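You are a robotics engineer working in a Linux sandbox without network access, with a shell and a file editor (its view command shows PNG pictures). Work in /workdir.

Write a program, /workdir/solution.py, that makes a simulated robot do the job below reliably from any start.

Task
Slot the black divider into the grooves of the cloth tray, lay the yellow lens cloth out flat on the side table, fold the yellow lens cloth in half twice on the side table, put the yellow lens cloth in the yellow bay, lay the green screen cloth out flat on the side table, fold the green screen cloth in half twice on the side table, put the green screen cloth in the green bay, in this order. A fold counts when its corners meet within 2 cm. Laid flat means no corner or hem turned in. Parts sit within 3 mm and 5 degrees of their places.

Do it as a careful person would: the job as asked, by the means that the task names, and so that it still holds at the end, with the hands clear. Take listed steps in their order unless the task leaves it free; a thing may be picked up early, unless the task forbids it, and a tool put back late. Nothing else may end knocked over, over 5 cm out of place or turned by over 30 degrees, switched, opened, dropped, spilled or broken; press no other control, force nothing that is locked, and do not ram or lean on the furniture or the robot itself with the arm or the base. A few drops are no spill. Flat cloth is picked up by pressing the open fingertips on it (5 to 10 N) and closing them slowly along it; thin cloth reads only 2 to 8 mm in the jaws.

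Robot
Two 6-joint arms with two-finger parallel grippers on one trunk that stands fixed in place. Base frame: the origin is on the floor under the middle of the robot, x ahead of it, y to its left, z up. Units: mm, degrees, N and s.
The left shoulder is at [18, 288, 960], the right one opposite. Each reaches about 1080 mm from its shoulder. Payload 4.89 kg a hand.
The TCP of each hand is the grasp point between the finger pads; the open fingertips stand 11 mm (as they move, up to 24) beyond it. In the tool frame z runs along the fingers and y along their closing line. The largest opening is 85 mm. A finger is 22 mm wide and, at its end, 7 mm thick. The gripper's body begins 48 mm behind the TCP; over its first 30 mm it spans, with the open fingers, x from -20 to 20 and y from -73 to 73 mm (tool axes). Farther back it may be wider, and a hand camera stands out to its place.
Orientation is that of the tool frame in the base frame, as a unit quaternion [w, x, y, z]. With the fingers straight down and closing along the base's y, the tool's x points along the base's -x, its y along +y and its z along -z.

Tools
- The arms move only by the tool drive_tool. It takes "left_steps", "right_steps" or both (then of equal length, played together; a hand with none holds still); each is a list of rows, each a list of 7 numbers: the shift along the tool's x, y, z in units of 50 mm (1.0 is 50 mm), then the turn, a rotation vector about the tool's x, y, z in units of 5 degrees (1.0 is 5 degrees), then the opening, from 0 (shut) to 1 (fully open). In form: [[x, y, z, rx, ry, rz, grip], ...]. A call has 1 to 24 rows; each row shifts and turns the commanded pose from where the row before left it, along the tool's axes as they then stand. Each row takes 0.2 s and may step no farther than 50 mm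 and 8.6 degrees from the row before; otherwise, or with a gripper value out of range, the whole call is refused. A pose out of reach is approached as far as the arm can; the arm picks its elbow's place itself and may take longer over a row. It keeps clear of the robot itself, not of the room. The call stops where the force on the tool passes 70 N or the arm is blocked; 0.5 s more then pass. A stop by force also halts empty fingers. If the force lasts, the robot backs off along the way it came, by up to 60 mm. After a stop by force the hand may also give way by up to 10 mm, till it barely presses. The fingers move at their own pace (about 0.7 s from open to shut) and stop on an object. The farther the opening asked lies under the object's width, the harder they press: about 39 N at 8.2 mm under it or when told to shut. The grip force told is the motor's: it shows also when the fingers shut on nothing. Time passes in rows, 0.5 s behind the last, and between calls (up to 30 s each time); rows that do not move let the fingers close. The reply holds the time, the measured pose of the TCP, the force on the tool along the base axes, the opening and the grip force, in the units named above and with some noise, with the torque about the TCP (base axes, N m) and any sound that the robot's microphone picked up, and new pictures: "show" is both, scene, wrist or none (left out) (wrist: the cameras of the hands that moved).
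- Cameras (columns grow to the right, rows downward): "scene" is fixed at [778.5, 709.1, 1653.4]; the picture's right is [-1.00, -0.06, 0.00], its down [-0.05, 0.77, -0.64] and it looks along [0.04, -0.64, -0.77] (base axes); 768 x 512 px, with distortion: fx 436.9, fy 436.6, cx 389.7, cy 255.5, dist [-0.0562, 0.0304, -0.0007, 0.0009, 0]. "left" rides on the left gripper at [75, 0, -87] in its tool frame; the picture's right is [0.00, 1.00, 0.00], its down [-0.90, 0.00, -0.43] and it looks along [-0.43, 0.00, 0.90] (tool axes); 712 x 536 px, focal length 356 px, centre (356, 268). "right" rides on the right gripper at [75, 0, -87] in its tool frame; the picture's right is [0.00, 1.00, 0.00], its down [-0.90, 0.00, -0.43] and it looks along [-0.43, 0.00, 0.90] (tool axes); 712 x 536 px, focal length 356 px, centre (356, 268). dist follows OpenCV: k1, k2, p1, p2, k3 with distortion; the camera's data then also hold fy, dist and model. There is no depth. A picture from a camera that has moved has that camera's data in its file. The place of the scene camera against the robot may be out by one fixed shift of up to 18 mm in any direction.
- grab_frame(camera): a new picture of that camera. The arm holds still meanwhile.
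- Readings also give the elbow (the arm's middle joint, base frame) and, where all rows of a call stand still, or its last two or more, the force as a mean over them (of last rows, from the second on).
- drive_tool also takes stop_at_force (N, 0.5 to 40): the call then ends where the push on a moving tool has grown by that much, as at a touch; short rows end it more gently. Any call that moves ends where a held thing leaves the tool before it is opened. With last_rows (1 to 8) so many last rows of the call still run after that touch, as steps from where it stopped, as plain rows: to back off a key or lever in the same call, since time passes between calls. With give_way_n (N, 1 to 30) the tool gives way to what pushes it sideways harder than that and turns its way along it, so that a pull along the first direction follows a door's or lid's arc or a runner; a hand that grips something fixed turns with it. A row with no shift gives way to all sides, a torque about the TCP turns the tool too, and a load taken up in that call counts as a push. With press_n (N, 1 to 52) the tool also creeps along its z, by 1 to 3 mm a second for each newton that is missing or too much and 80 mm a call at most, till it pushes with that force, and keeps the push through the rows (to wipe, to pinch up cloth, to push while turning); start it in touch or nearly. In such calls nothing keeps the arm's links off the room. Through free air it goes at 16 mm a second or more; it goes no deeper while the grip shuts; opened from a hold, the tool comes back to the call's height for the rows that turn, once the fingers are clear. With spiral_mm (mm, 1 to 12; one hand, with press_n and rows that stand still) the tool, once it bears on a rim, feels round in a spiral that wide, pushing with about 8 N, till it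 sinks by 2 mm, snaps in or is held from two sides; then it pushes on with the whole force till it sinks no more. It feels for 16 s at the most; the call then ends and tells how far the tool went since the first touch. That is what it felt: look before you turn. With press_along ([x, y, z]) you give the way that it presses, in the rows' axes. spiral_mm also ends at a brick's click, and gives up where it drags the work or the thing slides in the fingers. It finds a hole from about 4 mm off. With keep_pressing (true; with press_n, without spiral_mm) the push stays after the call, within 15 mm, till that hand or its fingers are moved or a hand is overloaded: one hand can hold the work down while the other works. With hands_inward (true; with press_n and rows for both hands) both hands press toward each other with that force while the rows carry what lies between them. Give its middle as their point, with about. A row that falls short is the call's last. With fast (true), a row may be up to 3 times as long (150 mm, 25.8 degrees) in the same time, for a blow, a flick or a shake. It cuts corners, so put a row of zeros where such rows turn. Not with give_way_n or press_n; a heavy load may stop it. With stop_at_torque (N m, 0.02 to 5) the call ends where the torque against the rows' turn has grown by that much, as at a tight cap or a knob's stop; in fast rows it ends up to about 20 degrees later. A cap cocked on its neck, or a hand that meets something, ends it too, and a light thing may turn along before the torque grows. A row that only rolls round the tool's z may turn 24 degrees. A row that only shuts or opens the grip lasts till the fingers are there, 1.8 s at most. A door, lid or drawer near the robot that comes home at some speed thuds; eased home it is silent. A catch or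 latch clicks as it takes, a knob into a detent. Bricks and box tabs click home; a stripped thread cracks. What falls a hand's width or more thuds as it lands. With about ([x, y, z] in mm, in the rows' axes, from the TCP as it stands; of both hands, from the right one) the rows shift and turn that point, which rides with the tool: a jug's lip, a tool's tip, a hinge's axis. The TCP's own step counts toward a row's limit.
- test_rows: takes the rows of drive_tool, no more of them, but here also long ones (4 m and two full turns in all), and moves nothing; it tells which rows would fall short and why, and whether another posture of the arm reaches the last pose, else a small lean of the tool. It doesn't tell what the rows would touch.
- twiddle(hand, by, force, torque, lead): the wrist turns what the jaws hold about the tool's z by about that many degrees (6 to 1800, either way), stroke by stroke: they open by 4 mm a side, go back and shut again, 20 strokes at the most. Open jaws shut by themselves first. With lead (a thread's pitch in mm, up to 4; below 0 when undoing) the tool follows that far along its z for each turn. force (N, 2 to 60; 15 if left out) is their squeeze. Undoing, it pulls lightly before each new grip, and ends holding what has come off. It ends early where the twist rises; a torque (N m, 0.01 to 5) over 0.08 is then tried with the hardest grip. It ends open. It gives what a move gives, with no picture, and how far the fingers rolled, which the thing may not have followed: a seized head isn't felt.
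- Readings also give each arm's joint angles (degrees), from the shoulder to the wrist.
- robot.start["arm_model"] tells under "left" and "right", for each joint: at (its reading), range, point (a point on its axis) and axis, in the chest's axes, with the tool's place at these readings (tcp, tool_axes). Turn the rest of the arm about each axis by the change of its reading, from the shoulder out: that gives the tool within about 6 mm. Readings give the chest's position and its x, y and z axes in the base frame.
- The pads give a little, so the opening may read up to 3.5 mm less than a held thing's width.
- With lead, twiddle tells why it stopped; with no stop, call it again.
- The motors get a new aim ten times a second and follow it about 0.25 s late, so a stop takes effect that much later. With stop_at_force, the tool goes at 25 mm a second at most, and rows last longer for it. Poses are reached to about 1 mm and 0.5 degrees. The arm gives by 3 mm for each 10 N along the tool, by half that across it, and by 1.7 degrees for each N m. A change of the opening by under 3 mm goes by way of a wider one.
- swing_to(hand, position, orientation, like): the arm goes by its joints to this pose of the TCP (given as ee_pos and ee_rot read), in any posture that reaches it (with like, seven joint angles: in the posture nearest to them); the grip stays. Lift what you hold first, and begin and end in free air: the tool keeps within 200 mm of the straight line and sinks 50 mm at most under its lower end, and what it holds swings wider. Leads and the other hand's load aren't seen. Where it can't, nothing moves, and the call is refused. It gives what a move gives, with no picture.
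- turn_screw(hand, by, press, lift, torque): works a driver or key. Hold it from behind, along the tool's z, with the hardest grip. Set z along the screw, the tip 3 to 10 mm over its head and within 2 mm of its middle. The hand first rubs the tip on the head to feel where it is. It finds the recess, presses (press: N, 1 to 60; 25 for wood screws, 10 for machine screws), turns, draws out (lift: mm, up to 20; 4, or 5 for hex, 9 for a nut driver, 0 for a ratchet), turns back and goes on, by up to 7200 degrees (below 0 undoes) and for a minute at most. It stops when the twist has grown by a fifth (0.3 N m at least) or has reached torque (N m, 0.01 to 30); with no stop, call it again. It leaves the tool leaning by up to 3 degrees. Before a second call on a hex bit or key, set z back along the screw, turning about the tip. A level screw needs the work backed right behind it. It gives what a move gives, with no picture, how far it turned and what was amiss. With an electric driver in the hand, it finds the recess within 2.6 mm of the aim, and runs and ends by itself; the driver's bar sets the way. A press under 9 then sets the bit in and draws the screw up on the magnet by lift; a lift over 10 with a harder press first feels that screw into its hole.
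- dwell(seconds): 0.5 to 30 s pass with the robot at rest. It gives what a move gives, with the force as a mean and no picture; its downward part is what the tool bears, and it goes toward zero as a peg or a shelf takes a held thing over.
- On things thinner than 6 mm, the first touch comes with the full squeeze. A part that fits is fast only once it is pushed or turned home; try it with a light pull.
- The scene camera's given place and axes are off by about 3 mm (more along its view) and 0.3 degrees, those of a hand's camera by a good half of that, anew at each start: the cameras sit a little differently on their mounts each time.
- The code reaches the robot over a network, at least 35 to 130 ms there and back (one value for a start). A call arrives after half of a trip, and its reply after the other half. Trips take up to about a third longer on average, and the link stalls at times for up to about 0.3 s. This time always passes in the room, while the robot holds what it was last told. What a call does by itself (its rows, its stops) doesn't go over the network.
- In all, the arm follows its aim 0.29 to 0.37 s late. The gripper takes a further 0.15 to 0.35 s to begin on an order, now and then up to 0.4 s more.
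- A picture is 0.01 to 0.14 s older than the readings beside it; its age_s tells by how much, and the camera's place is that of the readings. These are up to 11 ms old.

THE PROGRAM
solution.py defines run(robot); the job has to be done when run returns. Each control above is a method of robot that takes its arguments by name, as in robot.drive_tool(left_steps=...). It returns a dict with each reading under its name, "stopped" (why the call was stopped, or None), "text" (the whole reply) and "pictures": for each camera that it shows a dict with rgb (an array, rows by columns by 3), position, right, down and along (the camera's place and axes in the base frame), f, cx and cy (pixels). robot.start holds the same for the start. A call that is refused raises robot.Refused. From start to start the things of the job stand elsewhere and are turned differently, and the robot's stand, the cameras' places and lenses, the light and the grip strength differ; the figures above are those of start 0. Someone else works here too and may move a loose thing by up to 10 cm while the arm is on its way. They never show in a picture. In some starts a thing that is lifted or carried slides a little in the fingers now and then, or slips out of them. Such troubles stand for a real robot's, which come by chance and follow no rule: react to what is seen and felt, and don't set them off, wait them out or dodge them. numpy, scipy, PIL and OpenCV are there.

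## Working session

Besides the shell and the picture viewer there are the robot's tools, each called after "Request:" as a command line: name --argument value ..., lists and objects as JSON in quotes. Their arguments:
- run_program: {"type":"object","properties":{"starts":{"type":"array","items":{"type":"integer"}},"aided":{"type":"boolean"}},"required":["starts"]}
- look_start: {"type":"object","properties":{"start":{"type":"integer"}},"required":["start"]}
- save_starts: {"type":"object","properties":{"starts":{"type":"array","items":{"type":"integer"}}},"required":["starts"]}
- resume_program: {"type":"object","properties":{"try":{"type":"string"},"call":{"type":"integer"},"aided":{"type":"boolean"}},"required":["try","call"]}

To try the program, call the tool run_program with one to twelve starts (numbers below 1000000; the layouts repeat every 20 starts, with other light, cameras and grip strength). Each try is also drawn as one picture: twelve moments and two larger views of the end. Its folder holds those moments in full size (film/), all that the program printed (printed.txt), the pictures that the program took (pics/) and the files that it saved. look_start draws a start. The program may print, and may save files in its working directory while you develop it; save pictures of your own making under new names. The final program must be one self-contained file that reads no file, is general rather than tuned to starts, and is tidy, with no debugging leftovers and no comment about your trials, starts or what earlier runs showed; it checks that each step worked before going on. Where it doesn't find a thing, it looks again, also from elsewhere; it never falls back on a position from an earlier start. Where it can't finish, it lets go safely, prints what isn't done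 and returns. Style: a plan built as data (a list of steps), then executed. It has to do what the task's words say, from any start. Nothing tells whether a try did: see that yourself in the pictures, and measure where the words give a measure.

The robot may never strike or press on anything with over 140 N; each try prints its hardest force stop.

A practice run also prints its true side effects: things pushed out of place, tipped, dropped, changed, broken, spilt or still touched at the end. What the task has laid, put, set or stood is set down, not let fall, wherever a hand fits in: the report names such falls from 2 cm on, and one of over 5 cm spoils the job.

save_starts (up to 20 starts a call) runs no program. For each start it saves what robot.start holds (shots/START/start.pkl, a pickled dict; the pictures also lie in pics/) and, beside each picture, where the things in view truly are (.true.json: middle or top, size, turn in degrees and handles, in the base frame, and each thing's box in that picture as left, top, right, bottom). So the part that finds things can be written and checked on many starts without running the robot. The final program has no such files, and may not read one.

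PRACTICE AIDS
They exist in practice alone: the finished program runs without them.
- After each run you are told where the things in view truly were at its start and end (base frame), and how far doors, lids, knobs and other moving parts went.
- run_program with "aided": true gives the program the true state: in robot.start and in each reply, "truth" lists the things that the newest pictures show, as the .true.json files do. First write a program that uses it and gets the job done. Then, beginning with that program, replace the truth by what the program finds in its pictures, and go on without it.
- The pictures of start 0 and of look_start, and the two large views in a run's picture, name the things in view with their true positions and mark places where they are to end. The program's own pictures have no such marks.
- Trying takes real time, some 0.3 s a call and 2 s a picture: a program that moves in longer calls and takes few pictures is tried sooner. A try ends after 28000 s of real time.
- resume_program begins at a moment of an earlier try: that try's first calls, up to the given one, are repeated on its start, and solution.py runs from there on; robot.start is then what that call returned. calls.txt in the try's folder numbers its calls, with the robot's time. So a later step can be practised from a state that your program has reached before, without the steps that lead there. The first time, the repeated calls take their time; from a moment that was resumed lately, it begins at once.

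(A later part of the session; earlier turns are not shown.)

```bash
cd /workdir; cat dev/cloth.py
```

```text
# ---------------------------------------------------------------- seeing cloth

CLOTH = 243.0
Grip = namedtuple("Grip", "edge out yaw")  # a point of the outline, the way out of the cloth there, and the hand's yaw


class Corner:
    """A point of a cloth's outline, with how little it looks like one of the four sewn corners."""

    def __init__(self, view, index):
        border = view.border
        self.sides = [np.roll(border, -index, 0), np.roll(border[::-1], index + 1, 0)]
        lines = [fit_line(side[6:32]) for side in self.sides]
        self.hems = [way for _, way in lines]
        self.out = -unit(self.hems[0] + self.hems[1])
        near = np.vstack([side[:12] for side in self.sides])
        self.at = near[np.argmax(near @ self.out)]
        apex = crossing(*lines)
        blunt = min(norm(near - apex).min(), 30.0)
        if blunt < 5:
            self.at = (apex + self.at) / 2
        angle = np.degrees(np.arccos(np.clip(self.hems[0] @ self.hems[1], -1, 1)))
        straight = min(map(self.straight_run, self.sides))
        self.flaw = (max(abs(angle - 90) - 6, 0) / 8 + max(blunt - 3, 0) / 2 + max(50 - straight, 0) / 20
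                     + max(view.creased(patch(self.at - 26 * self.out, self.out, 40, 60), 95) - 1.2, 0))

    def grip(self, near):
        return Grip(self.at, self.out, jaw_yaw(self.out, near))

    @staticmethod
    def straight_run(side):
        for length in range(20, 60, 5):
            run = side[4:length]
            if np.abs((run - run[0]) @ across(unit(run[-1] - run[0]))).max() > 1.5 + 0.018 * length:
                break
        return length - 5


class ClothView:
    """One cloth as it lies on the table, seen from above."""

    def __init__(self, views, region):
        self.region, self.border = region, outline(region)
        self.side = np.sqrt(cv2.contourArea(self.border.astype(np.float32)))
        self.middle = self.border.mean(0)
        self.core = grown(region, -4)
        shades = [np.log(cv2.GaussianBlur(v.rgb.astype(np.float32).sum(2), (0, 0), 1.3) + 20) for v in views]
        seen = [grown(v.seen, -4) for v in views]
        self.creases = 100 * sum(np.hypot(*np.gradient(s)) * ok for s, ok in zip(shades, seen)) / np.maximum(sum(seen), 1)
        self.corners = [Corner(self, index) for index in self.sharp_points()]
        self.quad = quad = fit_quad(self.border)
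        self.lengths = norm(np.roll(quad, -1, 0) - quad)
        self.tips = np.array([self.border[np.argmin(norm(self.border - corner))] for corner in quad])
        self.missing = norm(self.tips - quad)
        self.outs = [unit(unit(quad[k] - quad[k - 1]) + unit(quad[k] - quad[k - 3])) for k in range(4)]
        self.stray = max(abs(cv2.pointPolygonTest(quad.astype(np.float32), tuple(p), True)) for p in self.border[::3])
        self.views = views  #D

    def creased(self, points, percentile):
        creases = self.creases[cell(points)][self.core[cell(points)]]
        return float(np.percentile(creases, percentile)) if len(creases) > 20 else 10.0

    def sharp_points(self):
        a, b = np.roll(self.border, 18, 0) - self.border, np.roll(self.border, -18, 0) - self.border
        angles = np.degrees(np.arctan2(b[:, 0] * a[:, 1] - b[:, 1] * a[:, 0], (a * b).sum(1))) % 360
        found = []
        for index in np.argsort(angles):
            if angles[index] < 145 and all(abs(wrap(index - other, len(angles))) > 22 for other in found):
                found.append(index)
        return found

    def is_sheet(self):
        """Spread out, though perhaps not to its very corners."""
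        return self.side > CLOTH - 16 and self.lengths.min() > CLOTH - 32 and self.missing.max() < 45

    def is_flat(self):
        return self.side > CLOTH - 6.5 and self.lengths.min() > CLOTH - 12 and self.missing.max() < 7.5 and self.stray < 7.5

    def is_folded(self, times):
        """Layers that do not meet make the outline wider than half the cloth."""
        excess = self.lengths - [CLOTH / 2, CLOTH / times] * 2
        return bool(np.all((excess < ((7, 12, 7, 12), (7, 12, 12, 7))[times - 1]) & (excess > -15))) and self.stray < 14


# ---------------------------------------------------------------- handling cloth

OPENING, BITE, TILT = 46.0, 9.0, 3.0  # a pinch: the jaws' opening, how far one finger starts off the hem, and their tilt
DEPTH = OPENING - BITE
OVERHANG, SCOOP = 28.0, 52.0  # a packet is clamped where it juts over the table's edge, with the tool leaning so far


class Cloth:
    """The work on one cloth. Each check leaves the view that the next piece of work starts from."""

    def __init__(self, table, colour):
        self.table, self.arms, self.colour = table, table.arms, colour
        self.at = table.at
        self.dice = np.random.default_rng(0)
        self.dice = np.random.default_rng(abs(START))  #D
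        self.other = next(name for name in COLOURS if name != colour)
        self.foreign = np.zeros(SHAPE, bool)
        self.view = self.empty_bay = None
        self.best, self.mends = 0.0, 0

    def see(self, pictures, height=1.0, colour=None):
        table = self.table
        views = [TopView(picture, table.z + height) for picture in pictures]
        mask = agreed(views, [v.colour(colour or self.colour) for v in views])
        self.foreign = grown(grown(agreed(views, [v.colour(self.other) for v in views]), -2), 6)
        found = regions(mask & ~table.tray.holds(GRID, 3), 2500)
        return ClothView(views, found[0]) if found else None

    def look_at(self, place):
        table = self.table
        poses = {h: self.at(h, (min(place[0], table.edge + 142), place[1] + SIDE[h] * 110), 310, 0) for h in HANDS}
        pictures = self.arms.pictures(poses, gaps=dict.fromkeys(HANDS, FULL_GAP))
        table.note([TopView(picture, table.z) for picture in pictures])
        return self.see(pictures)

    def look(self):
        """The cloth in both hands' cameras; it is searched for if it is not at the work spot."""
        table = self.table
        self.view = self.look_at((table.edge + 142, table.spot))
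        if self.view is None:
            self.view = next(filter(None, map(self.see, table.overviews())), None)
        if self.view and abs(self.view.middle[1] - table.spot) > 150:
            self.view = self.look_at((self.view.middle[0], np.clip(self.view.middle[1], table.spot - 150, table.spot + 150)))
        dview(self, self.view, "look")  #D
        return self.view

    def peek(self, hand, place):
        view = self.see(self.arms.pictures({hand: self.at(hand, place, 230, 0)}, gaps={hand: FULL_GAP}))
        if view is None:
            raise Setback(f"the {self.colour} cloth is not in view")
        dview(self, view, "peek")  #D
        return view

    def is_free(self, edge, out):
        """Whether the fingers find only this cloth and the bare table around this point of the outline."""
        finger, jaws = patch(edge + 15 * out, out, 16, 26), patch(edge - 11 * out, out, 68, 28)
        return finger[:, 0].max() > self.table.edge + 8 and not (
            (self.table.taken | self.foreign)[cell(jaws)].any() or self.table.tray.holds(jaws, 14).any())

    # -- single moves

    def pinch_poses(self, hand, grip, opening=OPENING):
        middle = grip.edge + grip.out * (BITE - opening / 2)
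        return [self.at(hand, middle, height, grip.yaw, level_jaws=True, lean=-TILT * grip.out) for height in (70, 4)]

    def can_pinch(self, grips):
        return all(self.is_free(grip.edge, grip.out) and None not in self.pinch_poses(h, grip) for h, grip in grips.items())

    def work_jaws(self, outs, first, last, press):
        """Change the opening while pressing on the table, so that the inner finger stays where it is."""
        rows, count = {}, 11
        for hand, out in outs.items():
            shift = self.arms.measured(hand)[1].T @ np.append(out, 0) * (last - first) / 2 / count / 50
            gaps = np.linspace(first, last, count + 1)[1:] / FULL_GAP
            rows[hand] = [[*map(float, shift), 0, 0, 0, float(gap)] for gap in gaps] + [[0.0] * 6 + [last / FULL_GAP]]
        self.arms.fingers(dict.fromkeys(outs, [first] * 3), press_n=press)
        self.arms.drive(rows, press_n=press)

    def pinch(self, grips, opening=OPENING):
        """One finger pins the cloth; the other starts just off its edge and slides up to the first. Tells whether that caught it."""
        arms, self.view = self.arms, None
        poses = {h: self.pinch_poses(h, grip, opening) for h, grip in grips.items()}
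        idle = {h: self.table.aside(h) for h in HANDS if h not in grips and not arms.holds(h)}
        arms.move({**{h: poses[h][0] for h in grips}, **idle}, {h: poses[h][1] for h in grips}, gaps=dict.fromkeys(grips, opening))
        self.work_jaws({h: grip.out for h, grip in grips.items()}, opening, 0.0, 7)
        g0 = {h: arms.gap(h) for h in grips}  #D
        arms.move({h: arms.shifted(h, 20 * UP) for h in grips}, step=8)
        say("PINCH", caller(), [(h[0], g0[h], arms.gap(h)) for h in grips])  #D
        return all(map(arms.holds, grips))

    def grasp(self, grips):
        if not self.pinch(grips):
            raise Setback("the pinch missed the cloth")

    def iron(self, grips):
        """A pinch played backward: one finger pins the cloth, the other strokes it out to the hem."""
        arms, self.view, stroke = self.arms, None, 66.0
        poses = {h: [self.at(h, grip.edge, height, grip.yaw, level_jaws=True, lean=2 * grip.out) for height in (45, 5)]
                 for h, grip in grips.items()}
        arms.move(*({h: poses[h][k] for h in grips} for k in (0, 1)), gaps=dict.fromkeys(grips, 0.0))
        self.work_jaws({h: grip.out for h, grip in grips.items()}, 0.0, stroke, 6)
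        arms.move({h: arms.shifted(h, 60 * UP) for h in grips}, step=25)

    def handle(self, view):
        """The point of a heap that is nearest to its middle and has nothing else beneath it."""
        points = GRID[view.core]
        crowded = grown(self.table.taken | ~grown(view.region, 2) & self.foreign, 45)[view.core]
        return points[np.argmin(norm(points - points.mean(0)) + 500 * crowded)]

    def carry_heap(self, middle, goal):
        """Take a cloth by its middle and let it down at another place."""
        arms, table, self.view = self.arms, self.table, None
        hand = "left" if middle[1] > table.spot + 50 else "right"
        yaw = table.tray_yaw() if table.tray.holds(middle, 10) else 0.0
        arms.move({hand: self.at(hand, middle, 150, yaw), OTHER[hand]: table.aside(OTHER[hand])},
                  {hand: self.at(hand, middle, 62, yaw)}, gaps={hand: 60.0})
        arms.touch(hand, self.at(hand, middle, -10, yaw), force=5)
        arms.fingers({hand: np.linspace(60, 0, 12)}, press_n=7)
        arms.move({hand: self.at(hand, middle, 290, yaw)}, {hand: self.at(hand, goal, 290, 0)}, step=30, holding=[hand], rest=2)
        arms.move({hand: self.at(hand, goal, 60, 0)}, step=25, holding=[hand])
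        arms.touch(hand, self.at(hand, goal, 15, 0))
        table.let_go({hand: np.zeros(2)})

    # -- from a heap to a sheet

    def pick_up(self, view):
        """Take the heap by the point that looks most like a free corner; the ends of a whole diagonal are sure to be corners."""
        def doubt(corner):
            return min(corner.flaw, 9) + self.dice.uniform(0, 2) - 8 * (norm(view.border - corner.at).max() > 1.2 * CLOTH)
        for corner in sorted(view.corners, key=doubt):
            for hand in HANDS if corner.at[1] > self.table.spot else HANDS[::-1]:
                grips = {hand: corner.grip(0)}
                if self.can_pinch(grips):
                    self.grasp(grips)
                    return hand
        self.carry_heap(self.handle(view), (self.table.edge + 130, self.table.spot))
        raise Setback("no edge of the cloth was free")

    def trail(self, hand):
        """Hang the cloth from one hand, then draw it out along the table."""
        arms, table, side = self.arms, self.table, SIDE[hand]
        x, start, tip = table.edge + 140, table.spot - side * 150, arms.tip(hand)
        if vary("T", 0, 1):  #D
            arms.move({hand: self.at(hand, (min(tip[0], x + 50), tip[1]), 220, arms.yaw(hand))},  #D
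                      {hand: self.at(hand, (table.edge + 60, start + side * 20), 335, 0)}, step=38, holding=[hand])  #D
            path = [(-15, -130, 300), (-15, -130, 190), (170, -10, 70), (245, 150, 35)]  #D
            arms.move(*({hand: self.at(hand, (table.edge + a, table.spot + side * b), c, 0)} for a, b, c in path), step=30, holding=[hand])  #D
            return  #D
        arms.move({hand: self.at(hand, (min(tip[0], x + 50), tip[1]), 220, arms.yaw(hand))},
                  {hand: self.at(hand, (x, start), 335, 0)}, step=38, holding=[hand], rest=2)
        arms.move({hand: self.at(hand, (x, start + side * 290), 60, 0)},
                  {hand: self.at(hand, (x, start + side * 345), 35, 0, lean=(0, -side * 15))}, step=28, holding=[hand])

    def both(self, ahead, height, width, yaws):
        """The hands side by side over the work spot, so far beyond the table's front edge."""
        table = self.table
        middle = table.spot - table.away * max(width / 2 - 120, 0)
        return {h: self.at(h, (table.edge + ahead, middle + SIDE[h] * width / 2), height, yaws[h]) for h in HANDS}

    def level_yaws(self):
        """The hands' yaws once the line between them is turned parallel to the table's edge."""
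        turn = wrap(90 - heading(self.arms.tip("left") - self.arms.tip("right")))
        return {h: wrap(self.arms.yaw(h) + turn) for h in HANDS}

    def stretch(self, yaws, least):
        """Lift the cloth and part the hands till it is taut; gives the width at which it hangs easy."""
        arms = self.arms
        width = np.clip(norm(arms.tip("left") - arms.tip("right")) - 20, least, 250)
        arms.move(self.both(80, CLOTH + 4, width, yaws), step=35, holding=HANDS)
        arms.move(self.both(80, CLOTH + 4, 1.35 * CLOTH, yaws), step=2.5, stop_at_force=1.5, holding=HANDS)
        say("  taut at %.0f" % norm(arms.tip("left") - arms.tip("right")))  #D
        return norm(arms.tip("left") - arms.tip("right")) - 10

    def drape(self, width, yaws, end, low, turn=0):
        """Draw the cloth that hangs between the hands over the table's front edge onto the table."""
        path = [(-18, CLOTH + 4, 0), (-18, 120, 0), (end - 70, 35, 0.45), (end, low, 1)]
        self.arms.move(*(self.both(ahead, height, width, {h: yaws[h] + SIDE[h] * turn * share for h in HANDS})
                         for ahead, height, share in path), step=26, holding=HANDS)

    @staticmethod
    def hem_yaws(places):
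        """The yaws at which the jaws close across the line between two places, cameras outward."""
        turn = wrap(heading(places["left"] - places["right"]) - 90)
        return {h: turn - SIDE[h] * 90 for h in HANDS}

    def lay_down(self, width=None):
        """Lay the cloth down from two neighbouring corners."""
        yaws = {h: np.copysign(90, yaw) for h, yaw in self.level_yaws().items()}
        if width is None:
            width = self.stretch(yaws, 160)
        else:
            self.arms.move(self.both(80, CLOTH + 4, width, yaws), step=35, holding=HANDS)
        low, sweep = vary("R", (1, 50), (6, 50), (10, 0))  #D
        self.drape(width, yaws, CLOTH - 8, low, 45)
        self.table.let_go({h: sweep * toward(SIDE[h] * 45) for h in HANDS})

    def open_up(self, view):
        """Hand the cloth on from tip to tip till the hands have two neighbouring corners, and lay it down from them."""
        arms, table = self.arms, self.table
        holder, worst, opening = self.pick_up(view), 0.0, 38.0
        self.trail(holder)
        for _ in range(6):
            hand, held = OTHER[holder], arms.tip(holder)[:2]
            corners = self.peek(hand, (table.edge + 125, table.spot + SIDE[hand] * 60)).corners
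            reach = {c: norm(c.at - held) / CLOTH for c in corners
                     if SIDE[hand] * (c.at - held)[1] > 60 and self.can_pinch({hand: c.grip(0)})}
            tip = max(reach, key=reach.get, default=None)
            if tip is None or reach[tip] < 0.62:
                raise Setback("the cloth hangs bunched")
            say("  trail length %.0f flaw %.1f worst %.1f" % (reach[tip] * CLOTH, tip.flaw, worst))  #D
            diagonal = reach[tip] > 1.1
            neighbours = [c for c in reach if 0.68 < reach[c] < 1.03 and c.flaw < max(worst, 2.5 * diagonal)]
            if neighbours:
                corner = min(neighbours, key=lambda c: c.flaw + c.at[0] / 15)
                yaw = np.clip(self.hem_yaws({hand: corner.at, holder: held})[hand], -90, 90)
                say("NOTE N%.1f" % corner.flaw)  #D
                if self.pinch({hand: corner.grip(yaw)}, opening):
                    self.lay_down()
                    return
                opening = OPENING
            elif self.pinch({hand: tip.grip(0)}):
                yaws = {h: SIDE[h] * 80 for h in HANDS} if diagonal and vary("D", 1, 1, 0) else self.level_yaws()
                width = self.stretch(yaws, 215 if diagonal else 140)
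                self.drape(width, yaws, 220 if diagonal else 238, 4)
                table.let_go({holder: np.zeros(2)})
                holder, worst = hand, 9.0 if width > CLOTH else 4.0
        raise Setback("no two neighbouring corners were found")

    def hem_ends(self, view):
        """Grips on two corners with one straight hem between them, if the view shows any; the near hem is best."""
        pairs, shortest = [], 160 if view.side > 180 else CLOTH - 20
        if view.is_sheet() and view.missing[[0, 3]].max() < 22:
            pairs.append((-1.0, [(view.tips[k], view.outs[k]) for k in (0, 3)]))
        for a, b in itertools.combinations(view.corners, 2):
            length, way = norm(b.at - a.at), unit(b.at - a.at)
            aligned = min(max(hem @ way for hem in a.hems), max(-hem @ way for hem in b.hems))
            if shortest < length < CLOTH + 14 and aligned > 0.9 and max(a.flaw, b.flaw) < (4 if view.side < 222 else 9):
                cost = a.flaw + b.flaw + abs(length - CLOTH) / 8 + 3 * abs(way[0]) + (a.at[0] + b.at[0]) / 70
                pairs.append((cost, [(c.at, c.out) for c in (a, b)]))
        for _, ends in sorted(pairs, key=lambda pair: pair[0]):
            ends = dict(zip(HANDS, sorted(ends, key=lambda end: -end[0][1])))
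            yaws = self.hem_yaws({h: edge for h, (edge, _) in ends.items()})
            grips = {h: Grip(edge, out, jaw_yaw(out, yaws[h])) for h, (edge, out) in ends.items()}
            if abs(yaws["left"] + 90) < 65 and self.can_pinch(grips):
                return grips
        return None

    def corner_grips(self, view, corners, inside=(0, 0, 0, 0)):
        """Grips at corners of a sheet: the left hand for the left ones, the camera outward."""
        hands, yaws = ("right", "right", "left", "left"), (135, 45, -45, -135)
        return {hands[k]: Grip(view.quad[k] - inside[k] * view.outs[k], view.outs[k], jaw_yaw(view.outs[k], yaws[k])) for k in corners}

    def make_room(self):
        """Move the other cloth back toward the tray if it reaches into the work spot."""
        table = self.table
        for pictures in itertools.islice(table.overviews(), 1):
            view = self.see(pictures, colour=self.other)
            if view and (table.away * (view.border[:, 1] - table.spot)).max() > -150:
                say("NOTE room")  #D
                self.carry_heap(GRID[view.core].mean(0), table.tray.middle + (-30, table.away * 165))

    def lay_out(self):
        """One round toward a flat cloth: fetch it, open it up, lay it anew by a hem, or stroke out its corners."""
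        table, view = self.table, self.view or self.look()
        best, mends, self.best, self.mends = self.best, self.mends, 0.0, 0
        if view is None:
            self.carry_heap(self.find_in_tray(), (table.edge + 130, table.spot))
            return
        curled = [k for k in range(4) if view.missing[k] > 6]
        if view.is_sheet() and view.side > CLOTH - 11 and curled and mends % 3 < 2:
            say("NOTE iron", curled)  #D
            self.best, self.mends = best, mends + 1
            self.iron(self.corner_grips(view, curled, np.minimum(2 * view.missing + 24, 60)))
            return
        hopeful = view.side > best + 5 or view.is_sheet() and mends < 15
        grips = self.hem_ends(view) if hopeful else None
        if grips:
            say("NOTE relay")  #D
            self.best, self.mends = max(best, view.side), mends + 3 - mends % 3
            self.grasp(grips)
            self.lay_down(norm(self.arms.tip("left") - self.arms.tip("right")) + 2)
        else:
            if table.cloths[~grown(view.region, 10) & ~table.tray.holds(GRID, 10) & (abs(GRID[..., 1] - table.spot) < 150)].sum() > 600:
                self.make_room()
                view = self.look() or view
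            self.open_up(view)

    def lies_flat(self):
        """Flat, clear of other things and square enough to the table to be folded there."""
        view = self.look()
        return bool(view and view.is_flat() and view.quad[:, 0].min() > self.table.edge + 3
                    and abs(unit(view.quad[1] - view.quad[0])[1]) < 0.26 and self.can_pinch(self.corner_grips(view, (1, 2)))
                    and self.is_free(view.quad[[2, 3]].mean(0), np.array([0.0, 1.0])))

    # -- folding

    def arch(self, starts, ends, peak, last, angles):
        """Carry the held edge along part of a half ellipse; starts and ends give each hand's place and yaw."""
        stages = []
        for angle in np.radians(angles):
            share, height = (1 - np.cos(angle)) / 2, last + (peak - last) * np.sin(angle)
            stages.append({h: self.at(h, p + share * (ends[h][0] - p), height, yaw + share * wrap(ends[h][1] - yaw))
                           for h, (p, yaw) in starts.items()})
        return stages

    def slid(self, picture, tip, out):
        """How far a corner of the lower layer has moved from where its tip was."""
        points = GRID[grown(TopView(picture, self.table.z + 1).colour(self.colour), -1) & (norm(GRID - tip) < 50)]
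        if len(points) < 200:
            return np.zeros(2)
        shift = points[points @ out > (points @ out).max() - 2].mean(0) + 2.5 * out - tip
        say("  slid", np.round(shift, 1))  #D
        return shift if 4 < norm(shift) < 45 else np.zeros(2)

    def fold_toward(self):
        """Both hands bring the far corners onto the near ones."""
        arms, view = self.arms, self.view
        near = self.corner_grips(view, (3, 0), [DEPTH] * 4)
        self.grasp(self.corner_grips(view, (2, 1)))
        starts = {h: (arms.tip(h)[:2], arms.yaw(h)) for h in HANDS}
        ends = {h: (grip.edge - (5, 0), grip.yaw) for h, grip in near.items()}
        *stages, last = self.arch(starts, ends, 80, 7, np.arange(24, 145, 20))
        pictures = arms.pictures(last, *stages, step=18, holding=HANDS)
        shifts = [self.slid(picture, view.tips[k], view.outs[k]) for picture, k in zip(pictures, (3, 0))]
        ends = {h: (ends[h][0] + (shift[0], np.mean(shifts, 0)[1]), ends[h][1]) for h, shift in zip(HANDS, shifts)}
        low, sweep = vary("F", (7, 50), (12, 45), (8, 0))  #D
        arms.move(*self.arch(starts, ends, 80, low, (162, 180)), step=12, holding=HANDS)
        self.table.let_go({h: sweep * grip.out for h, grip in near.items()})

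    def fold_across(self):
        """One hand takes both layers at the middle of the left end and lays them on the right end."""
        arms, quad, hand = self.arms, self.view.quad, "left"
        edge, goal = quad[[2, 3]].mean(0), quad[[0, 1]].mean(0)
        out = unit(edge - goal)
        yaw = jaw_yaw(out, 0)
        self.grasp({hand: Grip(edge, out, yaw)})
        if arms.gap(hand) < 4.0:
            raise Setback("only one layer is in the jaws")
        arms.move(*self.arch({hand: (arms.tip(hand)[:2], yaw)}, {hand: (goal + (DEPTH - 5) * out, yaw)}, 72, 10, np.arange(20, 181, 20)),
                  step=18, holding=[hand])
        self.table.let_go({hand: -vary("G", 50, 50, 0) * out})

    def inspect(self, times):
        """A close look at the folded cloth."""
        table = self.table
        place = np.array([table.edge + 100, table.spot - 60 * (times - 1)])
        for higher in (0, 60):
            self.view = self.see([table.close_look("right" if times == 2 else "left", place, 160 + higher, 0)], 3.5 * times)
            if self.view is None or norm(self.view.middle + (15, 0) - place) < 45:
                break
            place = self.view.middle + (15, 0)
        dview(self, self.view, "half" if times == 1 else "quarter")  #D
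        return self.view

    def is_folded(self, times):
        return bool(self.inspect(times)) and self.view.is_folded(times)

    # -- stowing

    def push_to_edge(self, view, overhang):
        """Slide the packet a little over the table's front edge; gives its outline there."""
        arms, table, hand = self.arms, self.table, self.table.tray_hand
        near, far = view.quad[[0, 3]].mean(0), view.quad[[1, 2]].mean(0)
        goal = table.edge - overhang + far[0] - near[0]
        if far[0] > goal + 4:
            arms.move(*({hand: self.at(hand, far + (24, 0), height, 0)} for height in (60, 2)), gaps={hand: 56.0})
            arms.fingers({hand: [56.0] * 2}, press_n=3)
            arms.move({hand: arms.shifted(hand, (goal + 11 - arms.tip(hand)[0], 0, 0))}, step=8, press_n=3)
            arms.move({hand: arms.shifted(hand, (6, 0, 40))}, step=20)
        return self.peek(hand, (table.edge + 45, near[1])).quad

    def stow(self):
        arms, table, hand, view, self.view = self.arms, self.table, self.table.tray_hand, self.view, None
        picture = table.sight_tray()
        self.empty_bay = self.empty_bay or picture
        xstow(self, view)  #D

    def in_tray(self):
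        """Where the cloth shows in or on the tray: it is of another shade than the floor of its own bay."""
        table = self.table
        picture = table.sight_tray()
        dbay(self, picture)  #D
        return True

    def find_in_tray(self):
        return self.table.bay(self.colour).middle

    def is_stowed(self):
        return self.in_tray() and self.look_at((self.table.edge + 142, self.table.spot)) is None
```

```bash
cd /workdir; cat dev/main.py dev/dbg.py dev/x16.py; cat dev/sum.py; ls runs | tail -20
```

```text
# ---------------------------------------------------------------- the plan

TIME_LIMIT = 4000.0
Step = namedtuple("Step", "what act done tries needs_last", defaults=(False,))


def plan(table):
    """The steps of the job, and those that tidy up whether or not the job got done."""
    divider = Divider(table)
    stand = Stand(table, divider)
    job = [Step("find the table and the tray", table.survey, lambda: table.felt, 3),
           Step("slot the divider into the tray", divider.slot, divider.seated, 8),
           Step("slide the divider's stand out of the way", stand.park, stand.is_parked, 4)]
    for colour in ("yellow", "green"):
        cloth = Cloth(table, colour)
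        job += [Step(f"lay the {colour} cloth out flat", cloth.lay_out, cloth.lies_flat, 70),
                Step(f"fold the {colour} cloth in half", cloth.fold_toward, partial(cloth.is_folded, 1), 10, True),
                Step(f"fold the {colour} cloth in half again", cloth.fold_across, partial(cloth.is_folded, 2), 10, True),
                Step(f"put the {colour} cloth in the {colour} bay", cloth.stow, cloth.is_stowed, 6, True)]
    tidying = [Step("slide the divider's stand back", stand.put_back, stand.is_back, 4),
               Step("take the hands clear", table.withdraw, table.hands_clear, 2)]
    return job, tidying


def carry_out(steps, table, deadline):
    """Do and check each step; after a failure go back to the last step whose result still holds. Gives what is left."""
    def guarded(call):
        try:
            return call()
        except (Setback, table.arms.robot.Refused) as trouble:
            say("SETBACK", trouble)  #D
            if call != table.free_hands:
                guarded(table.free_hands)
            return False

    index, tries = 0, Counter()
    while index < len(steps) and tries[index] < steps[index].tries and table.arms.now["clock"] < deadline:
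        if dtime(deadline): break  #D
        say("STEP", steps[index].what, tries[index], "clk %.0f" % table.arms.now["clock"])  #D
        tries[index] += 1
        guarded(steps[index].act)
        if guarded(steps[index].done):
            index += 1
            continue
        while steps[index].needs_last and not guarded(steps[index - 1].done):
            index -= 1
    return steps[index:]


def run(robot):
    table = Table(Arms(robot))
    job, tidying = plan(table)
    job = dplan(job, table)  #D
    left = carry_out(job, table, TIME_LIMIT)
    if table.felt:
        left += [rest for step in tidying for rest in carry_out([step], table, np.inf)]
    say("END", len(left), "clk %.0f real %.0f" % (table.arms.now["clock"], time.time() - _T0))  #D
    print("Not done: " + "; ".join(step.what for step in left) if left else "All steps are done and checked.")


import os, time, sys, pickle, builtins, traceback
START=int(os.getcwd().split('start')[-1].split('_')[0]) if 'start' in os.getcwd() else -1
_LOG=open('log.txt','a',buffering=1) if START>=0 else sys.stdout
def say(*a): builtins.print(*a,file=_LOG)
def caller():
    f=sys._getframe(2)
    return (f.f_back if f.f_code.co_name=='grasp' else f).f_code.co_name
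_RNG=np.random.default_rng(abs(START)+7)
def vary(tag,*options):
    k=int(_RNG.integers(len(options))); say('VARY %s%d'%(tag,options.index(options[k]))); return options[k]
_T0=time.time(); _N=[0]; _K=[0]
def dcall(arms,r,rows):
    _N[0]+=1
    s='#%d t%.0f clk %.1f'%(_N[0],time.time()-_T0,r.get('clock',0))
    for h in rows:
        e=np.linalg.norm(np.array(r[h+'_ee_pos'])-arms.aim[h][0])
        s+=' %s[%d] %s e%.0f F%s g%.1f'%(h[0].upper(),len(rows[h]),np.round(r[h+'_ee_pos']).astype(int).tolist(),e,r[h+'_force'],r[h+'_finger_gap'])
    if r.get('stopped'): s+=' STOP '+str(r['stopped'])[:70]
    lines=[l for l in r['text'].split('\n') if not any(l.startswith(p) for p in('clock','left_','right_','chest','left joints','right joints','stopped in'))]
    if lines: s+=' || '+' '.join(lines)[:200]
    say(s)
def dpic(name,pic):
    _K[0]+=1; cv2.imwrite('d%02d_%s_%d.jpg'%(_K[0],name,START),pic['rgb'][::-1,::-1,::-1],[1,92])
def dshots(arms,name,cams):
    if SHOTS:
        for c in cams: dpic(name+c[0],arms.robot.grab_frame(camera=c)['pictures'][c])
def dtruth(arms,key,grab=False):
    t=arms.now.get('truth')
    if t is not None and grab: t=arms.robot.grab_frame(camera='scene').get('truth')
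    for o in t or []:
        if key in o['name']: say('   T',o['name'],o.get('centre'),o.get('yaw'),o.get('tilt'),o.get('foot_top_z'))
def dview(cloth,v,name):
    if v is None: say('  view none',name); return
    good=sorted(v.corners,key=lambda c:c.flaw)[:4]
    im=np.ascontiguousarray(v.views[0].rgb[:,:,::-1]).copy(); _K[0]+=1
    px=lambda p:(int(round(p[1]-ORIGIN[1])),int(round(p[0]-ORIGIN[0])))
    if name in('look','peek'):
        for p in v.border[::12]: cv2.circle(im,px(p),0,(0,0,255),-1)
        for c in v.corners:
            cv2.line(im,px(c.at+c.out*5),px(c.at+c.out*18),(255,0,0) if c.flaw<2.5 else (0,0,255),1)
        (x0,x1),(y0,y1)=(570,970),(-370,170)
    else:
        for p in v.quad: cv2.circle(im,px(p),1,(0,0,255),-1)
        (x0,x1),(y0,y1)=(580,800),(-220,110)
    im=im[int(x0-ORIGIN[0]):int(x1-ORIGIN[0]),int(y0-ORIGIN[1]):int(y1-ORIGIN[1])][::-1,::-1].copy()
    cr=np.percentile(v.creases[grown(v.region,-6)],[95,99.5]) if grown(v.region,-6).any() else (0,0)
    text='s%.0f m%.0f y%.0f c%.1f '%(v.side,v.missing.max(),v.stray,cr[1])+' '.join('%.0f'%l for l in v.lengths)
    cv2.putText(im,text,(4,im.shape[0]-8),0,0.45,(0,0,0),3); cv2.putText(im,text,(4,im.shape[0]-8),0,0.45,(255,255,255),1)
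    cv2.imwrite('d%02d_%s_%d.png'%(_K[0],name,START),im)
    say('  view d%02d'%_K[0],name,'side %.0f'%v.side,'sides',np.round(v.lengths).astype(int).tolist(),'miss',np.round(v.missing,1).tolist(),'stray %.1f crease %.1f %.1f'%(v.stray,*cr),'mid',np.round(v.middle).tolist(),'flaws',[round(c.flaw,1) for c in good])
    if name!='peek' and (name!='look' or v.side>225):
        pickle.dump(dict(colour=cloth.colour,z=cloth.table.z,pictures=_LAST[:]),open('v%02d_%s.pkl'%(_K[0],name),'wb'))
_LAST=[]
_pictures=Arms.pictures
def _dpictures(self,*a,**k):
    r=_pictures(self,*a,**k); _LAST[:]=r; return r
Arms.pictures=_dpictures
def dbay(cloth,picture):
    dpic('bay',picture)
    pickle.dump(dict(colour=cloth.colour,z=cloth.table.z,tray=tuple(cloth.table.tray),before=cloth.empty_bay,after=picture),open('v%02d_bay.pkl'%_K[0],'wb'))
def dfit(arms,pictures,rough):
    _K[0]+=1; t=[o for o in arms.now.get('truth') or [] if o['name']=='black divider']; say('   T',t and (t[0]['centre'],t[0]['yaw'],t[0]['tilt']))
    pickle.dump((pictures,tuple(rough),t),open('fit%02d.pkl'%_K[0],'wb'))
def dtime(deadline): return deadline<np.inf and time.time()-_T0>LIMIT
SHOTS=True; LIMIT=3300
def dplan(job,table): return job
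LIMIT=3600
_ORDER=[START%4]
def xstow(self,view):
    arms,table,hand=self.arms,self.table,'right'
    kind='ABCE'[_ORDER[0]%4]; _ORDER[0]+=1
    say('VARY S'+kind)
    bay=table.bay(self.colour)
    if kind in 'CE':
        way=unit(view.quad[1]+view.quad[2]-view.quad[0]-view.quad[3])
        goal=bay.way*np.sign(bay.way[0])
        if kind=='E': way,goal=across(way),across(goal)
        middle=view.quad.mean(0); yaw=jaw_yaw(way,45); G=vary('g',0.0,10.0)
        arms.move(*({hand:self.at(hand,middle,h,yaw,level_jaws=True)} for h in (70,4)),gaps={hand:80.0})
        arms.fingers({hand:[80.0]*6},press_n=8)
        arms.fingers({hand:np.linspace(80,G,20)},press_n=8)
        g0=arms.gap(hand); f0=arms.now['right_gripper_force']
        arms.move({hand:arms.shifted(hand,30*UP)},{hand:self.at(hand,middle,130,yaw)},step=15)
        say('PINCH stow',[('r',g0,arms.gap(hand))],f0,arms.now['right_gripper_force'])
        yaw=jaw_yaw(goal,45)
        arms.move({hand:self.at(hand,bay.middle,130,yaw,level_jaws=True)},step=30,rest=1)
        dshots(arms,'hang',[hand])
        arms.move({hand:self.at(hand,bay.middle,28,yaw,level_jaws=True)},step=14)
        arms.touch(hand,self.at(hand,bay.middle,FLOOR,yaw,level_jaws=True),force=2.5)
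        dshots(arms,'down',[hand])
        arms.fingers({hand:np.linspace(arms.gap(hand)+3,80,14)},press_n=3)
        arms.move({hand:arms.shifted(hand,100*UP)},step=20)
        return
    G=vary('g',6.0,6.0,0.0)
    if kind=='A':
        quad=self.push_to_edge(view,28)
        place,inward=np.array([table.edge+2,quad[[0,3],1].mean()]),np.array([1.0,0.0]); way=-across(bay.way)*np.sign(across(bay.way)[1]); off=CLOTH/4-37; wall=78
    else:
        quad=self.push_to_edge(view,33)
        inward=toward(45); place=np.array([table.edge-7,quad[0,1]+26]); way=unit(-across(bay.way)*np.sign(across(bay.way)[1])-bay.way*np.sign(bay.way[0])); off=86-44; wall=100
    yaw=jaw_yaw(inward,100); back=toward(90+SCOOP)
    arms.move(*({hand:self.at(hand,place+d*back[0]*inward,5+d*back[1],yaw,lean=SCOOP*inward)} for d in (110,50,0)),gaps={hand:72.0})
    arms.fingers({hand:[50.0,30.0,18.0,12.0,G,G]})
    g0=arms.gap(hand); f0=arms.now['right_gripper_force']
    arms.move({hand:self.at(hand,place+10*inward,50,yaw,lean=SCOOP*inward)},{hand:self.at(hand,place+(60,0),175,yaw,lean=20*inward)},step=20)
    say('PINCH stow',[('r',g0,arms.gap(hand))],f0,arms.now['right_gripper_force'])
    yaw=jaw_yaw(way,150)
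    def over(s,height): return {hand:self.at(hand,bay.middle+s*way,height,yaw,lean=-12*way)}
    arms.move(over(-wall-45,175),step=30,rest=1)
    dshots(arms,'hang',[hand])
    reply=arms.move(over(-wall,100),over(-wall/3,66),over(off,FLOOR+10),step=12)
    dshots(arms,'down',[hand])
    arms.fingers({hand:20.0})
    arms.move(over(off+11,24),over(off+20,60),over(off+24,110),step=12)
def dplan(job,table):
    more=[]
    for k in range(6):
        cloth=Cloth(table,'green')
        more+=[Step("lay the green cloth out flat",cloth.lay_out,cloth.lies_flat,70),Step("fold the green cloth in half",cloth.fold_toward,partial(cloth.is_folded,1),10,True),
               Step("fold the green cloth in half again",cloth.fold_across,partial(cloth.is_folded,2),10,True),Step("put the green cloth in the green bay",cloth.stow,cloth.is_stowed,6,True)]
    return job+more
_folded=ClothView.is_folded
ClothView.is_folded=lambda self,times: bool(np.all(abs(self.lengths-[CLOTH/2,CLOTH/times]*2)<16)) and self.stray<18
import sys,re,glob
for d in sorted(glob.glob('runs/%s_*'%sys.argv[1])):
    out=[]
    for l in open(d+'/log.txt'):
        l=l.strip()
        if l.startswith('view'):
            p=l.split()
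            if p[1]=='none': out.append('|none'); continue
            if p[2]!='peek':
                m=re.search(r'miss \[(.*?)\]',l).group(1).split(', '); s=re.search(r'sides \[(.*?)\]',l).group(1).split(', ')
                if p[2]=='look': out.append('|%s %s'%(p[1][1:],p[4])+('['+' '.join('%.0f'%float(x) for x in m)+']' if int(p[4])>225 else ''))
                else: out.append('|%s %s(%s)'%(p[1][1:],p[2].upper(),' '.join(s)))
        elif l.startswith('PINCH'):
            g=re.findall(r', ([\d.-]+)\)',l); t=l.split()[1]
            if min(map(float,g))<=0.7 or t in('fold_across','stow'): out.append(t[:6]+'('+','.join(g)+')')
        elif l.startswith('trail'): p=l.split(); out.append('L%s'%(p[2]))
        elif l.startswith('VARY'): out.append(l[5:])
        elif l.startswith('taut'): out.append('w'+l.split()[-1])
        elif l.startswith('STEP') and l.split()[-3]=='0' and ('lay' in l or 'half' in l or 'put' in l): out.append('\n     <%s %s>'%(' '.join(l.split()[1:4:2]),l.split()[-1]))
        elif l.startswith(('SETBACK','NOTE','END')): out.append(l[:26].replace('SETBACK ','!').replace('NOTE ',''))
    print(d.split('start')[-1],' '.join(o for o in out if o))
017_start710
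017_start711
017_start712
017_start713
017_start714
017_start715
017_start716
017_start717
018_start720
018_start721
018_start722
018_start723
018_start724
018_start725
018_start726
018_start727
018_start728
018_start729
018_start730
018_start731
```

```bash
cd /workdir; cat dev/stows.py; cat dev/grid.py; ls runs/018_start725 | head -80; ls runs/018_start7*/v*_bay.pkl runs/016*/v*_bay.pkl; grep -n "VARY S" runs/018_*/log.txt
```

```text
import sys,glob,re,os,cv2,numpy as np
items=[]
for d in sorted(glob.glob('runs/%s_*'%sys.argv[1])):
    tags=[];L=open(d+'/log.txt').read().split('\n')
    for i,l in enumerate(L):
        if l.startswith('VARY S'):
            g=next((x for x in L[i:i+25] if x.startswith('PINCH stow')),'')
            tags.append(l[5:]+' '+(L[i+1][5:] if L[i+1].startswith('VARY') else '')+' '+g[17:])
    hangs=sorted(glob.glob(d+'/d*_hang*.jpg'),key=lambda f:int(re.search(r'/d(\d+)',f).group(1)))
    for t,h in zip(tags,hangs):
        k=int(re.search(r'/d(\d+)',h).group(1))
        fs=[h]+[(glob.glob(d+'/d%02d_%s*.jpg'%(k+j,n)) or [None])[0] for j,n in((1,'down'),(2,'bay'))]
        items.append((t,d[-3:],fs))
items.sort()
pat=sys.argv[2]; rows=[]
for t,s,fs in items:
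    if not re.search(pat,t): continue
    ims=[cv2.resize(cv2.imread(f)[90:,60:652],None,fx=.45,fy=.45,interpolation=cv2.INTER_AREA) if f else np.zeros((201,266,3),np.uint8) for f in fs]
    im=np.hstack(ims); cv2.putText(im,s+' '+t,(4,16),0,.5,(0,0,0),3);cv2.putText(im,s+' '+t,(4,16),0,.5,(255,255,255),1); rows.append(im)
if len(rows)%2: rows.append(rows[0]*0)
cv2.imwrite(sys.argv[3],np.vstack([np.hstack(rows[i:i+2]) for i in range(0,len(rows),2)]))
import sys,cv2,numpy as np,os
# grid.py out cols scale files...
out,cols,sc=sys.argv[1],int(sys.argv[2]),float(sys.argv[3]); ims=[]
for f in sys.argv[4:]:
    im=cv2.imread(f)
    if im is None: continue
    im=cv2.resize(im,None,fx=sc,fy=sc,interpolation=cv2.INTER_AREA if sc<1 else cv2.INTER_CUBIC)
    cv2.putText(im,os.path.basename(f)[:-4],(4,16),0,0.5,(0,0,0),3);cv2.putText(im,os.path.basename(f)[:-4],(4,16),0,0.5,(255,255,255),1); ims.append(im)
H=max(i.shape[0] for i in ims);W=max(i.shape[1] for i in ims)
rows=(len(ims)+cols-1)//cols; G=np.zeros((rows*H,cols*W,3),np.uint8)
for k,im in enumerate(ims): G[k//cols*H:k//cols*H+im.shape[0],k%cols*W:k%cols*W+im.shape[1]]=im
cv2.imwrite(out,G)
calls.txt
d01_look_725.png
d02_peek_725.png
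d03_peek_725.png
d04_look_725.png
d05_peek_725.png
d06_peek_725.png
d07_look_725.png
d08_look_725.png
d09_look_725.png
d10_half_725.png
d11_quarter_725.png
d12_peek_725.png
d13_hangr_725.jpg
d14_downr_725.jpg
d15_bay_725.jpg
d16_look_725.png
d17_peek_725.png
d18_peek_725.png
d19_peek_725.png
d20_peek_725.png
d21_peek_725.png
d22_peek_725.png
d23_look_725.png
d24_peek_725.png
d25_peek_725.png
d26_look_725.png
d27_look_725.png
d28_peek_725.png
d29_peek_725.png
d30_look_725.png
d31_look_725.png
d32_look_725.png
d33_look_725.png
d34_look_725.png
d35_look_725.png
d36_look_725.png
d37_look_725.png
d38_look_725.png
d39_look_725.png
d40_look_725.png
d41_peek_725.png
d42_peek_725.png
d43_look_725.png
d44_look_725.png
d45_look_725.png
d46_look_725.png
d47_look_725.png
d48_look_725.png
d49_look_725.png
d50_look_725.png
d51_peek_725.png
d52_peek_725.png
d53_look_725.png
film
film.png
log.txt
pics
printed.txt
solution.py
v07_look.pkl
v08_look.pkl
v09_look.pkl
v10_half.pkl
v11_quarter.pkl
v15_bay.pkl
v26_look.pkl
v30_look.pkl
v31_look.pkl
v32_look.pkl
v33_look.pkl
v34_look.pkl
v35_look.pkl
v36_look.pkl
v37_look.pkl
v38_look.pkl
v39_look.pkl
v44_look.pkl
v45_look.pkl
v46_look.pkl
runs/016_start701/v19_bay.pkl
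runs/018_start721/v24_bay.pkl
runs/018_start721/v51_bay.pkl
runs/018_start723/v12_bay.pkl
runs/018_start724/v11_bay.pkl
runs/018_start725/v15_bay.pkl
runs/018_start726/v24_bay.pkl
runs/018_start726/v36_bay.pkl
runs/018_start727/v14_bay.pkl
runs/018_start727/v25_bay.pkl
runs/018_start728/v11_bay.pkl
runs/018_start729/v23_bay.pkl
runs/018_start729/v27_bay.pkl
runs/018_start730/v14_bay.pkl
runs/018_start730/v53_bay.pkl
runs/018_start731/v15_bay.pkl
runs/018_start731/v29_bay.pkl
runs/018_start721/log.txt:280:VARY SB
runs/018_start721/log.txt:562:VARY SC
runs/018_start723/log.txt:172:VARY SE
runs/018_start724/log.txt:150:VARY SA
runs/018_start725/log.txt:206:VARY SB
runs/018_start726/log.txt:306:VARY SC
runs/018_start726/log.txt:425:VARY SE
runs/018_start727/log.txt:200:VARY SE
runs/018_start727/log.txt:298:VARY SA
runs/018_start727/log.txt:488:VARY SB
runs/018_start728/log.txt:149:VARY SA
runs/018_start729/log.txt:280:VARY SB
runs/018_start729/log.txt:306:VARY SC
runs/018_start730/log.txt:227:VARY SC
runs/018_start730/log.txt:606:VARY SE
runs/018_start731/log.txt:196:VARY SE
runs/018_start731/log.txt:335:VARY SA
runs/018_start731/log.txt:507:VARY SB
```

```bash
cd /workdir; python dev/grid.py /tmp/a.png 3 0.75 runs/018_start725/d1[345]_*.jpg runs/018_start721/d2[234]_*.jpg; sed -n 195,240p runs/018_start725/log.txt | cut -c1-200
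```

```text
#127 t855 clk 318.8 L[3] [697, 8, 782] e4 F[-1.0, 0.3, 0.2] g10.7
PINCH fold_across [('l', 10.7, 10.7)]
#128 t869 clk 322.9 L[17] [719, -162, 774] e1 F[0.8, -0.4, -0.8] g10.7
VARY G2
#129 t874 clk 324.2 L[1] [719, -162, 774] e1 F[-0.1, -0.1, 0.1] g30.9
#130 t880 clk 326.1 L[6] [720, -162, 845] e1 F[-0.4, 0.3, -0.8] g30.9
#131 t885 clk 329.4 L[13] [621, 282, 1024] e0 F[-0.9, -1.1, -0.5] g30.9 R[13] [712, -119, 923] e1 F[-0.4, -0.1, -0.6] g85.2
  view d11 quarter side 119 sides [119, 120, 119, 120] miss [3.5, 2.7, 1.0, 1.8] stray 2.3 crease 2.9 11.8 mid [711.0, -134.0] flaws [0.0, 0.0, np.float64(5.8), np.float64(6.6)]
STEP put the yellow cloth in the yellow bay 0 clk 329
#132 t890 clk 332.9 R[13] [820, -430, 928] e1 F[-0.5, 0.0, 0.1] g85.2
  tray [ 820.  -455.2] 0.14 [320.  154.3 320.  152.7]
VARY SB
VARY g2
#133 t894 clk 336.6 R[14] [794, -127, 767] e2 F[0.1, 0.1, -0.1] g56.7
#134 t895 clk 337.7 R[2] [794, -127, 764] e2 F[0.0, -0.5, -0.5] g56.7
#135 t904 clk 340.6 R[11] [706, -128, 761] e3 F[1.0, -0.1, 3.5] g56.7
#136 t908 clk 342.1 R[4] [713, -127, 800] e1 F[-0.3, -0.1, 0.8] g56.7
#137 t911 clk 344.2 R[7] [655, -141, 992] e2 F[0.5, -0.6, -0.1] g85.1
  view d12 peek side 120 sides [121, 122, 117, 123] miss [7.9, 4.1, 1.1, 5.5] stray 4.7 crease 2.9 11.2 mid [642.0, -135.0] flaws [0.0, 0.2, np.float64(7.3), np.float64(10.3)]
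#138 t917 clk 349.5 R[22] [591, -189, 760] e1 F[-0.1, 0.4, -0.6] g72.4
#139 t952 clk 363.2 R[6] [590, -189, 762] e3 F[-0.4, 1.2, 4.5] g4.5
#140 t965 clk 366.3 R[12] [660, -181, 935] e3 F[-1.1, 0.2, 0.0] g4.0
PINCH stow [('r', 4.5, 4.0)] 34.0 33.4
#141 t975 clk 369.2 R[11] [835, -356, 938] e1 F[-0.4, 0.8, -0.5] g4.0
#142 t997 clk 374.6 R[23] [702, -488, 782] e4 F[2.2, 2.6, 7.1] g4.3
#143 t1005 clk 376.8 R[1] [702, -489, 782] e5 F[-0.2, -0.4, -0.2] g19.9
#144 t1011 clk 379.7 R[11] [685, -505, 868] e5 F[0.3, -0.2, 0.3] g19.9
#145 t1014 clk 382.0 R[8] [820, -431, 928] e1 F[-0.1, 0.8, -0.2] g85.1
  tray [ 820.  -455.3] 0.15 [320.  154.3 320.  152.7]
#146 t1018 clk 385.5 L[13] [752, 52, 1071] e3 F[0.3, 0.2, 0.5] g84.8 R[13] [752, -167, 1076] e3 F[0.3, -0.1, -0.2] g85.1
STEP lay the green cloth out flat 0 clk 386
#147 t1021 clk 386.9 L[2] [753, 52, 1074] e1 F[-0.2, -0.6, -1.6] g84.8 R[2] [753, -169, 1074] e1 F[1.0, -0.2, -0.8] g85.1
#148 t1025 clk 389.3 L[6] [750, -96, 1074] e1 F[-0.2, 0.4, 0.2] g84.8 R[6] [751, -319, 1074] e2 F[0.6, 0.5, -0.1] g85.1
  view d16 look side 132 sides [194, 108, 168, 103] miss [6.6, 11.7, 10.5, 16.4] stray 47.0 crease 6.4 10.2 mid [827.0, -300.0] flaws [np.float64(6.9), 7.0, np.float64(7.7), np.float64(9.4)]
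#149 t1029 clk 393.1 L[12] [618, 281, 1023] e3 F[0.0, 0.8, -0.2] g84.8 R[12] [914, -320, 767] e1 F[-0.9, -0.3, 0.0] g46.4
#150 t1032 clk 394.4 R[3] [914, -320, 763] e5 F[-0.8, 0.2, 5.2] g46.8
#151 t1040 clk 397.5 R[12] [896, -307, 765] e23 F[0.8, -1.1, 5.1] g1.9
#152 t1044 clk 398.8 R[3] [895, -306, 782] e4 F[0.8, 0.0, -0.2] g1.9
PINCH pick_up [('r', 1.9, 1.9)]
VARY T0
#153 t1056 clk 403.5 R[20] [748, 89, 1100] e1 F[-0.4, 0.6, -0.7] g1.9
#154 t1068 clk 408.0 R[19] [750, -259, 797] e1 F[0.2, 0.1, 0.5] g1.9
#155 t1076 clk 410.4 L[9] [737, 2, 993] e2 F[-0.4, 0.3, -0.2] g84.8
  view d17 peek side 173 sides [121, 238, 146, 270] miss [23.4, 5.2, 10.6, 42.6] stray 29.2 crease 3.9 12.6 mid [734.0, -178.0] flaws [0.8, np.float64(4.6), np.float64(7.3), np.float64(10.8)]
  trail length 218 flaw 0.8 worst 0.0
#156 t1083 clk 412.8 L[7] [736, -48, 767] e0 F[-0.2, 0.2, -0.1] g46.1
```

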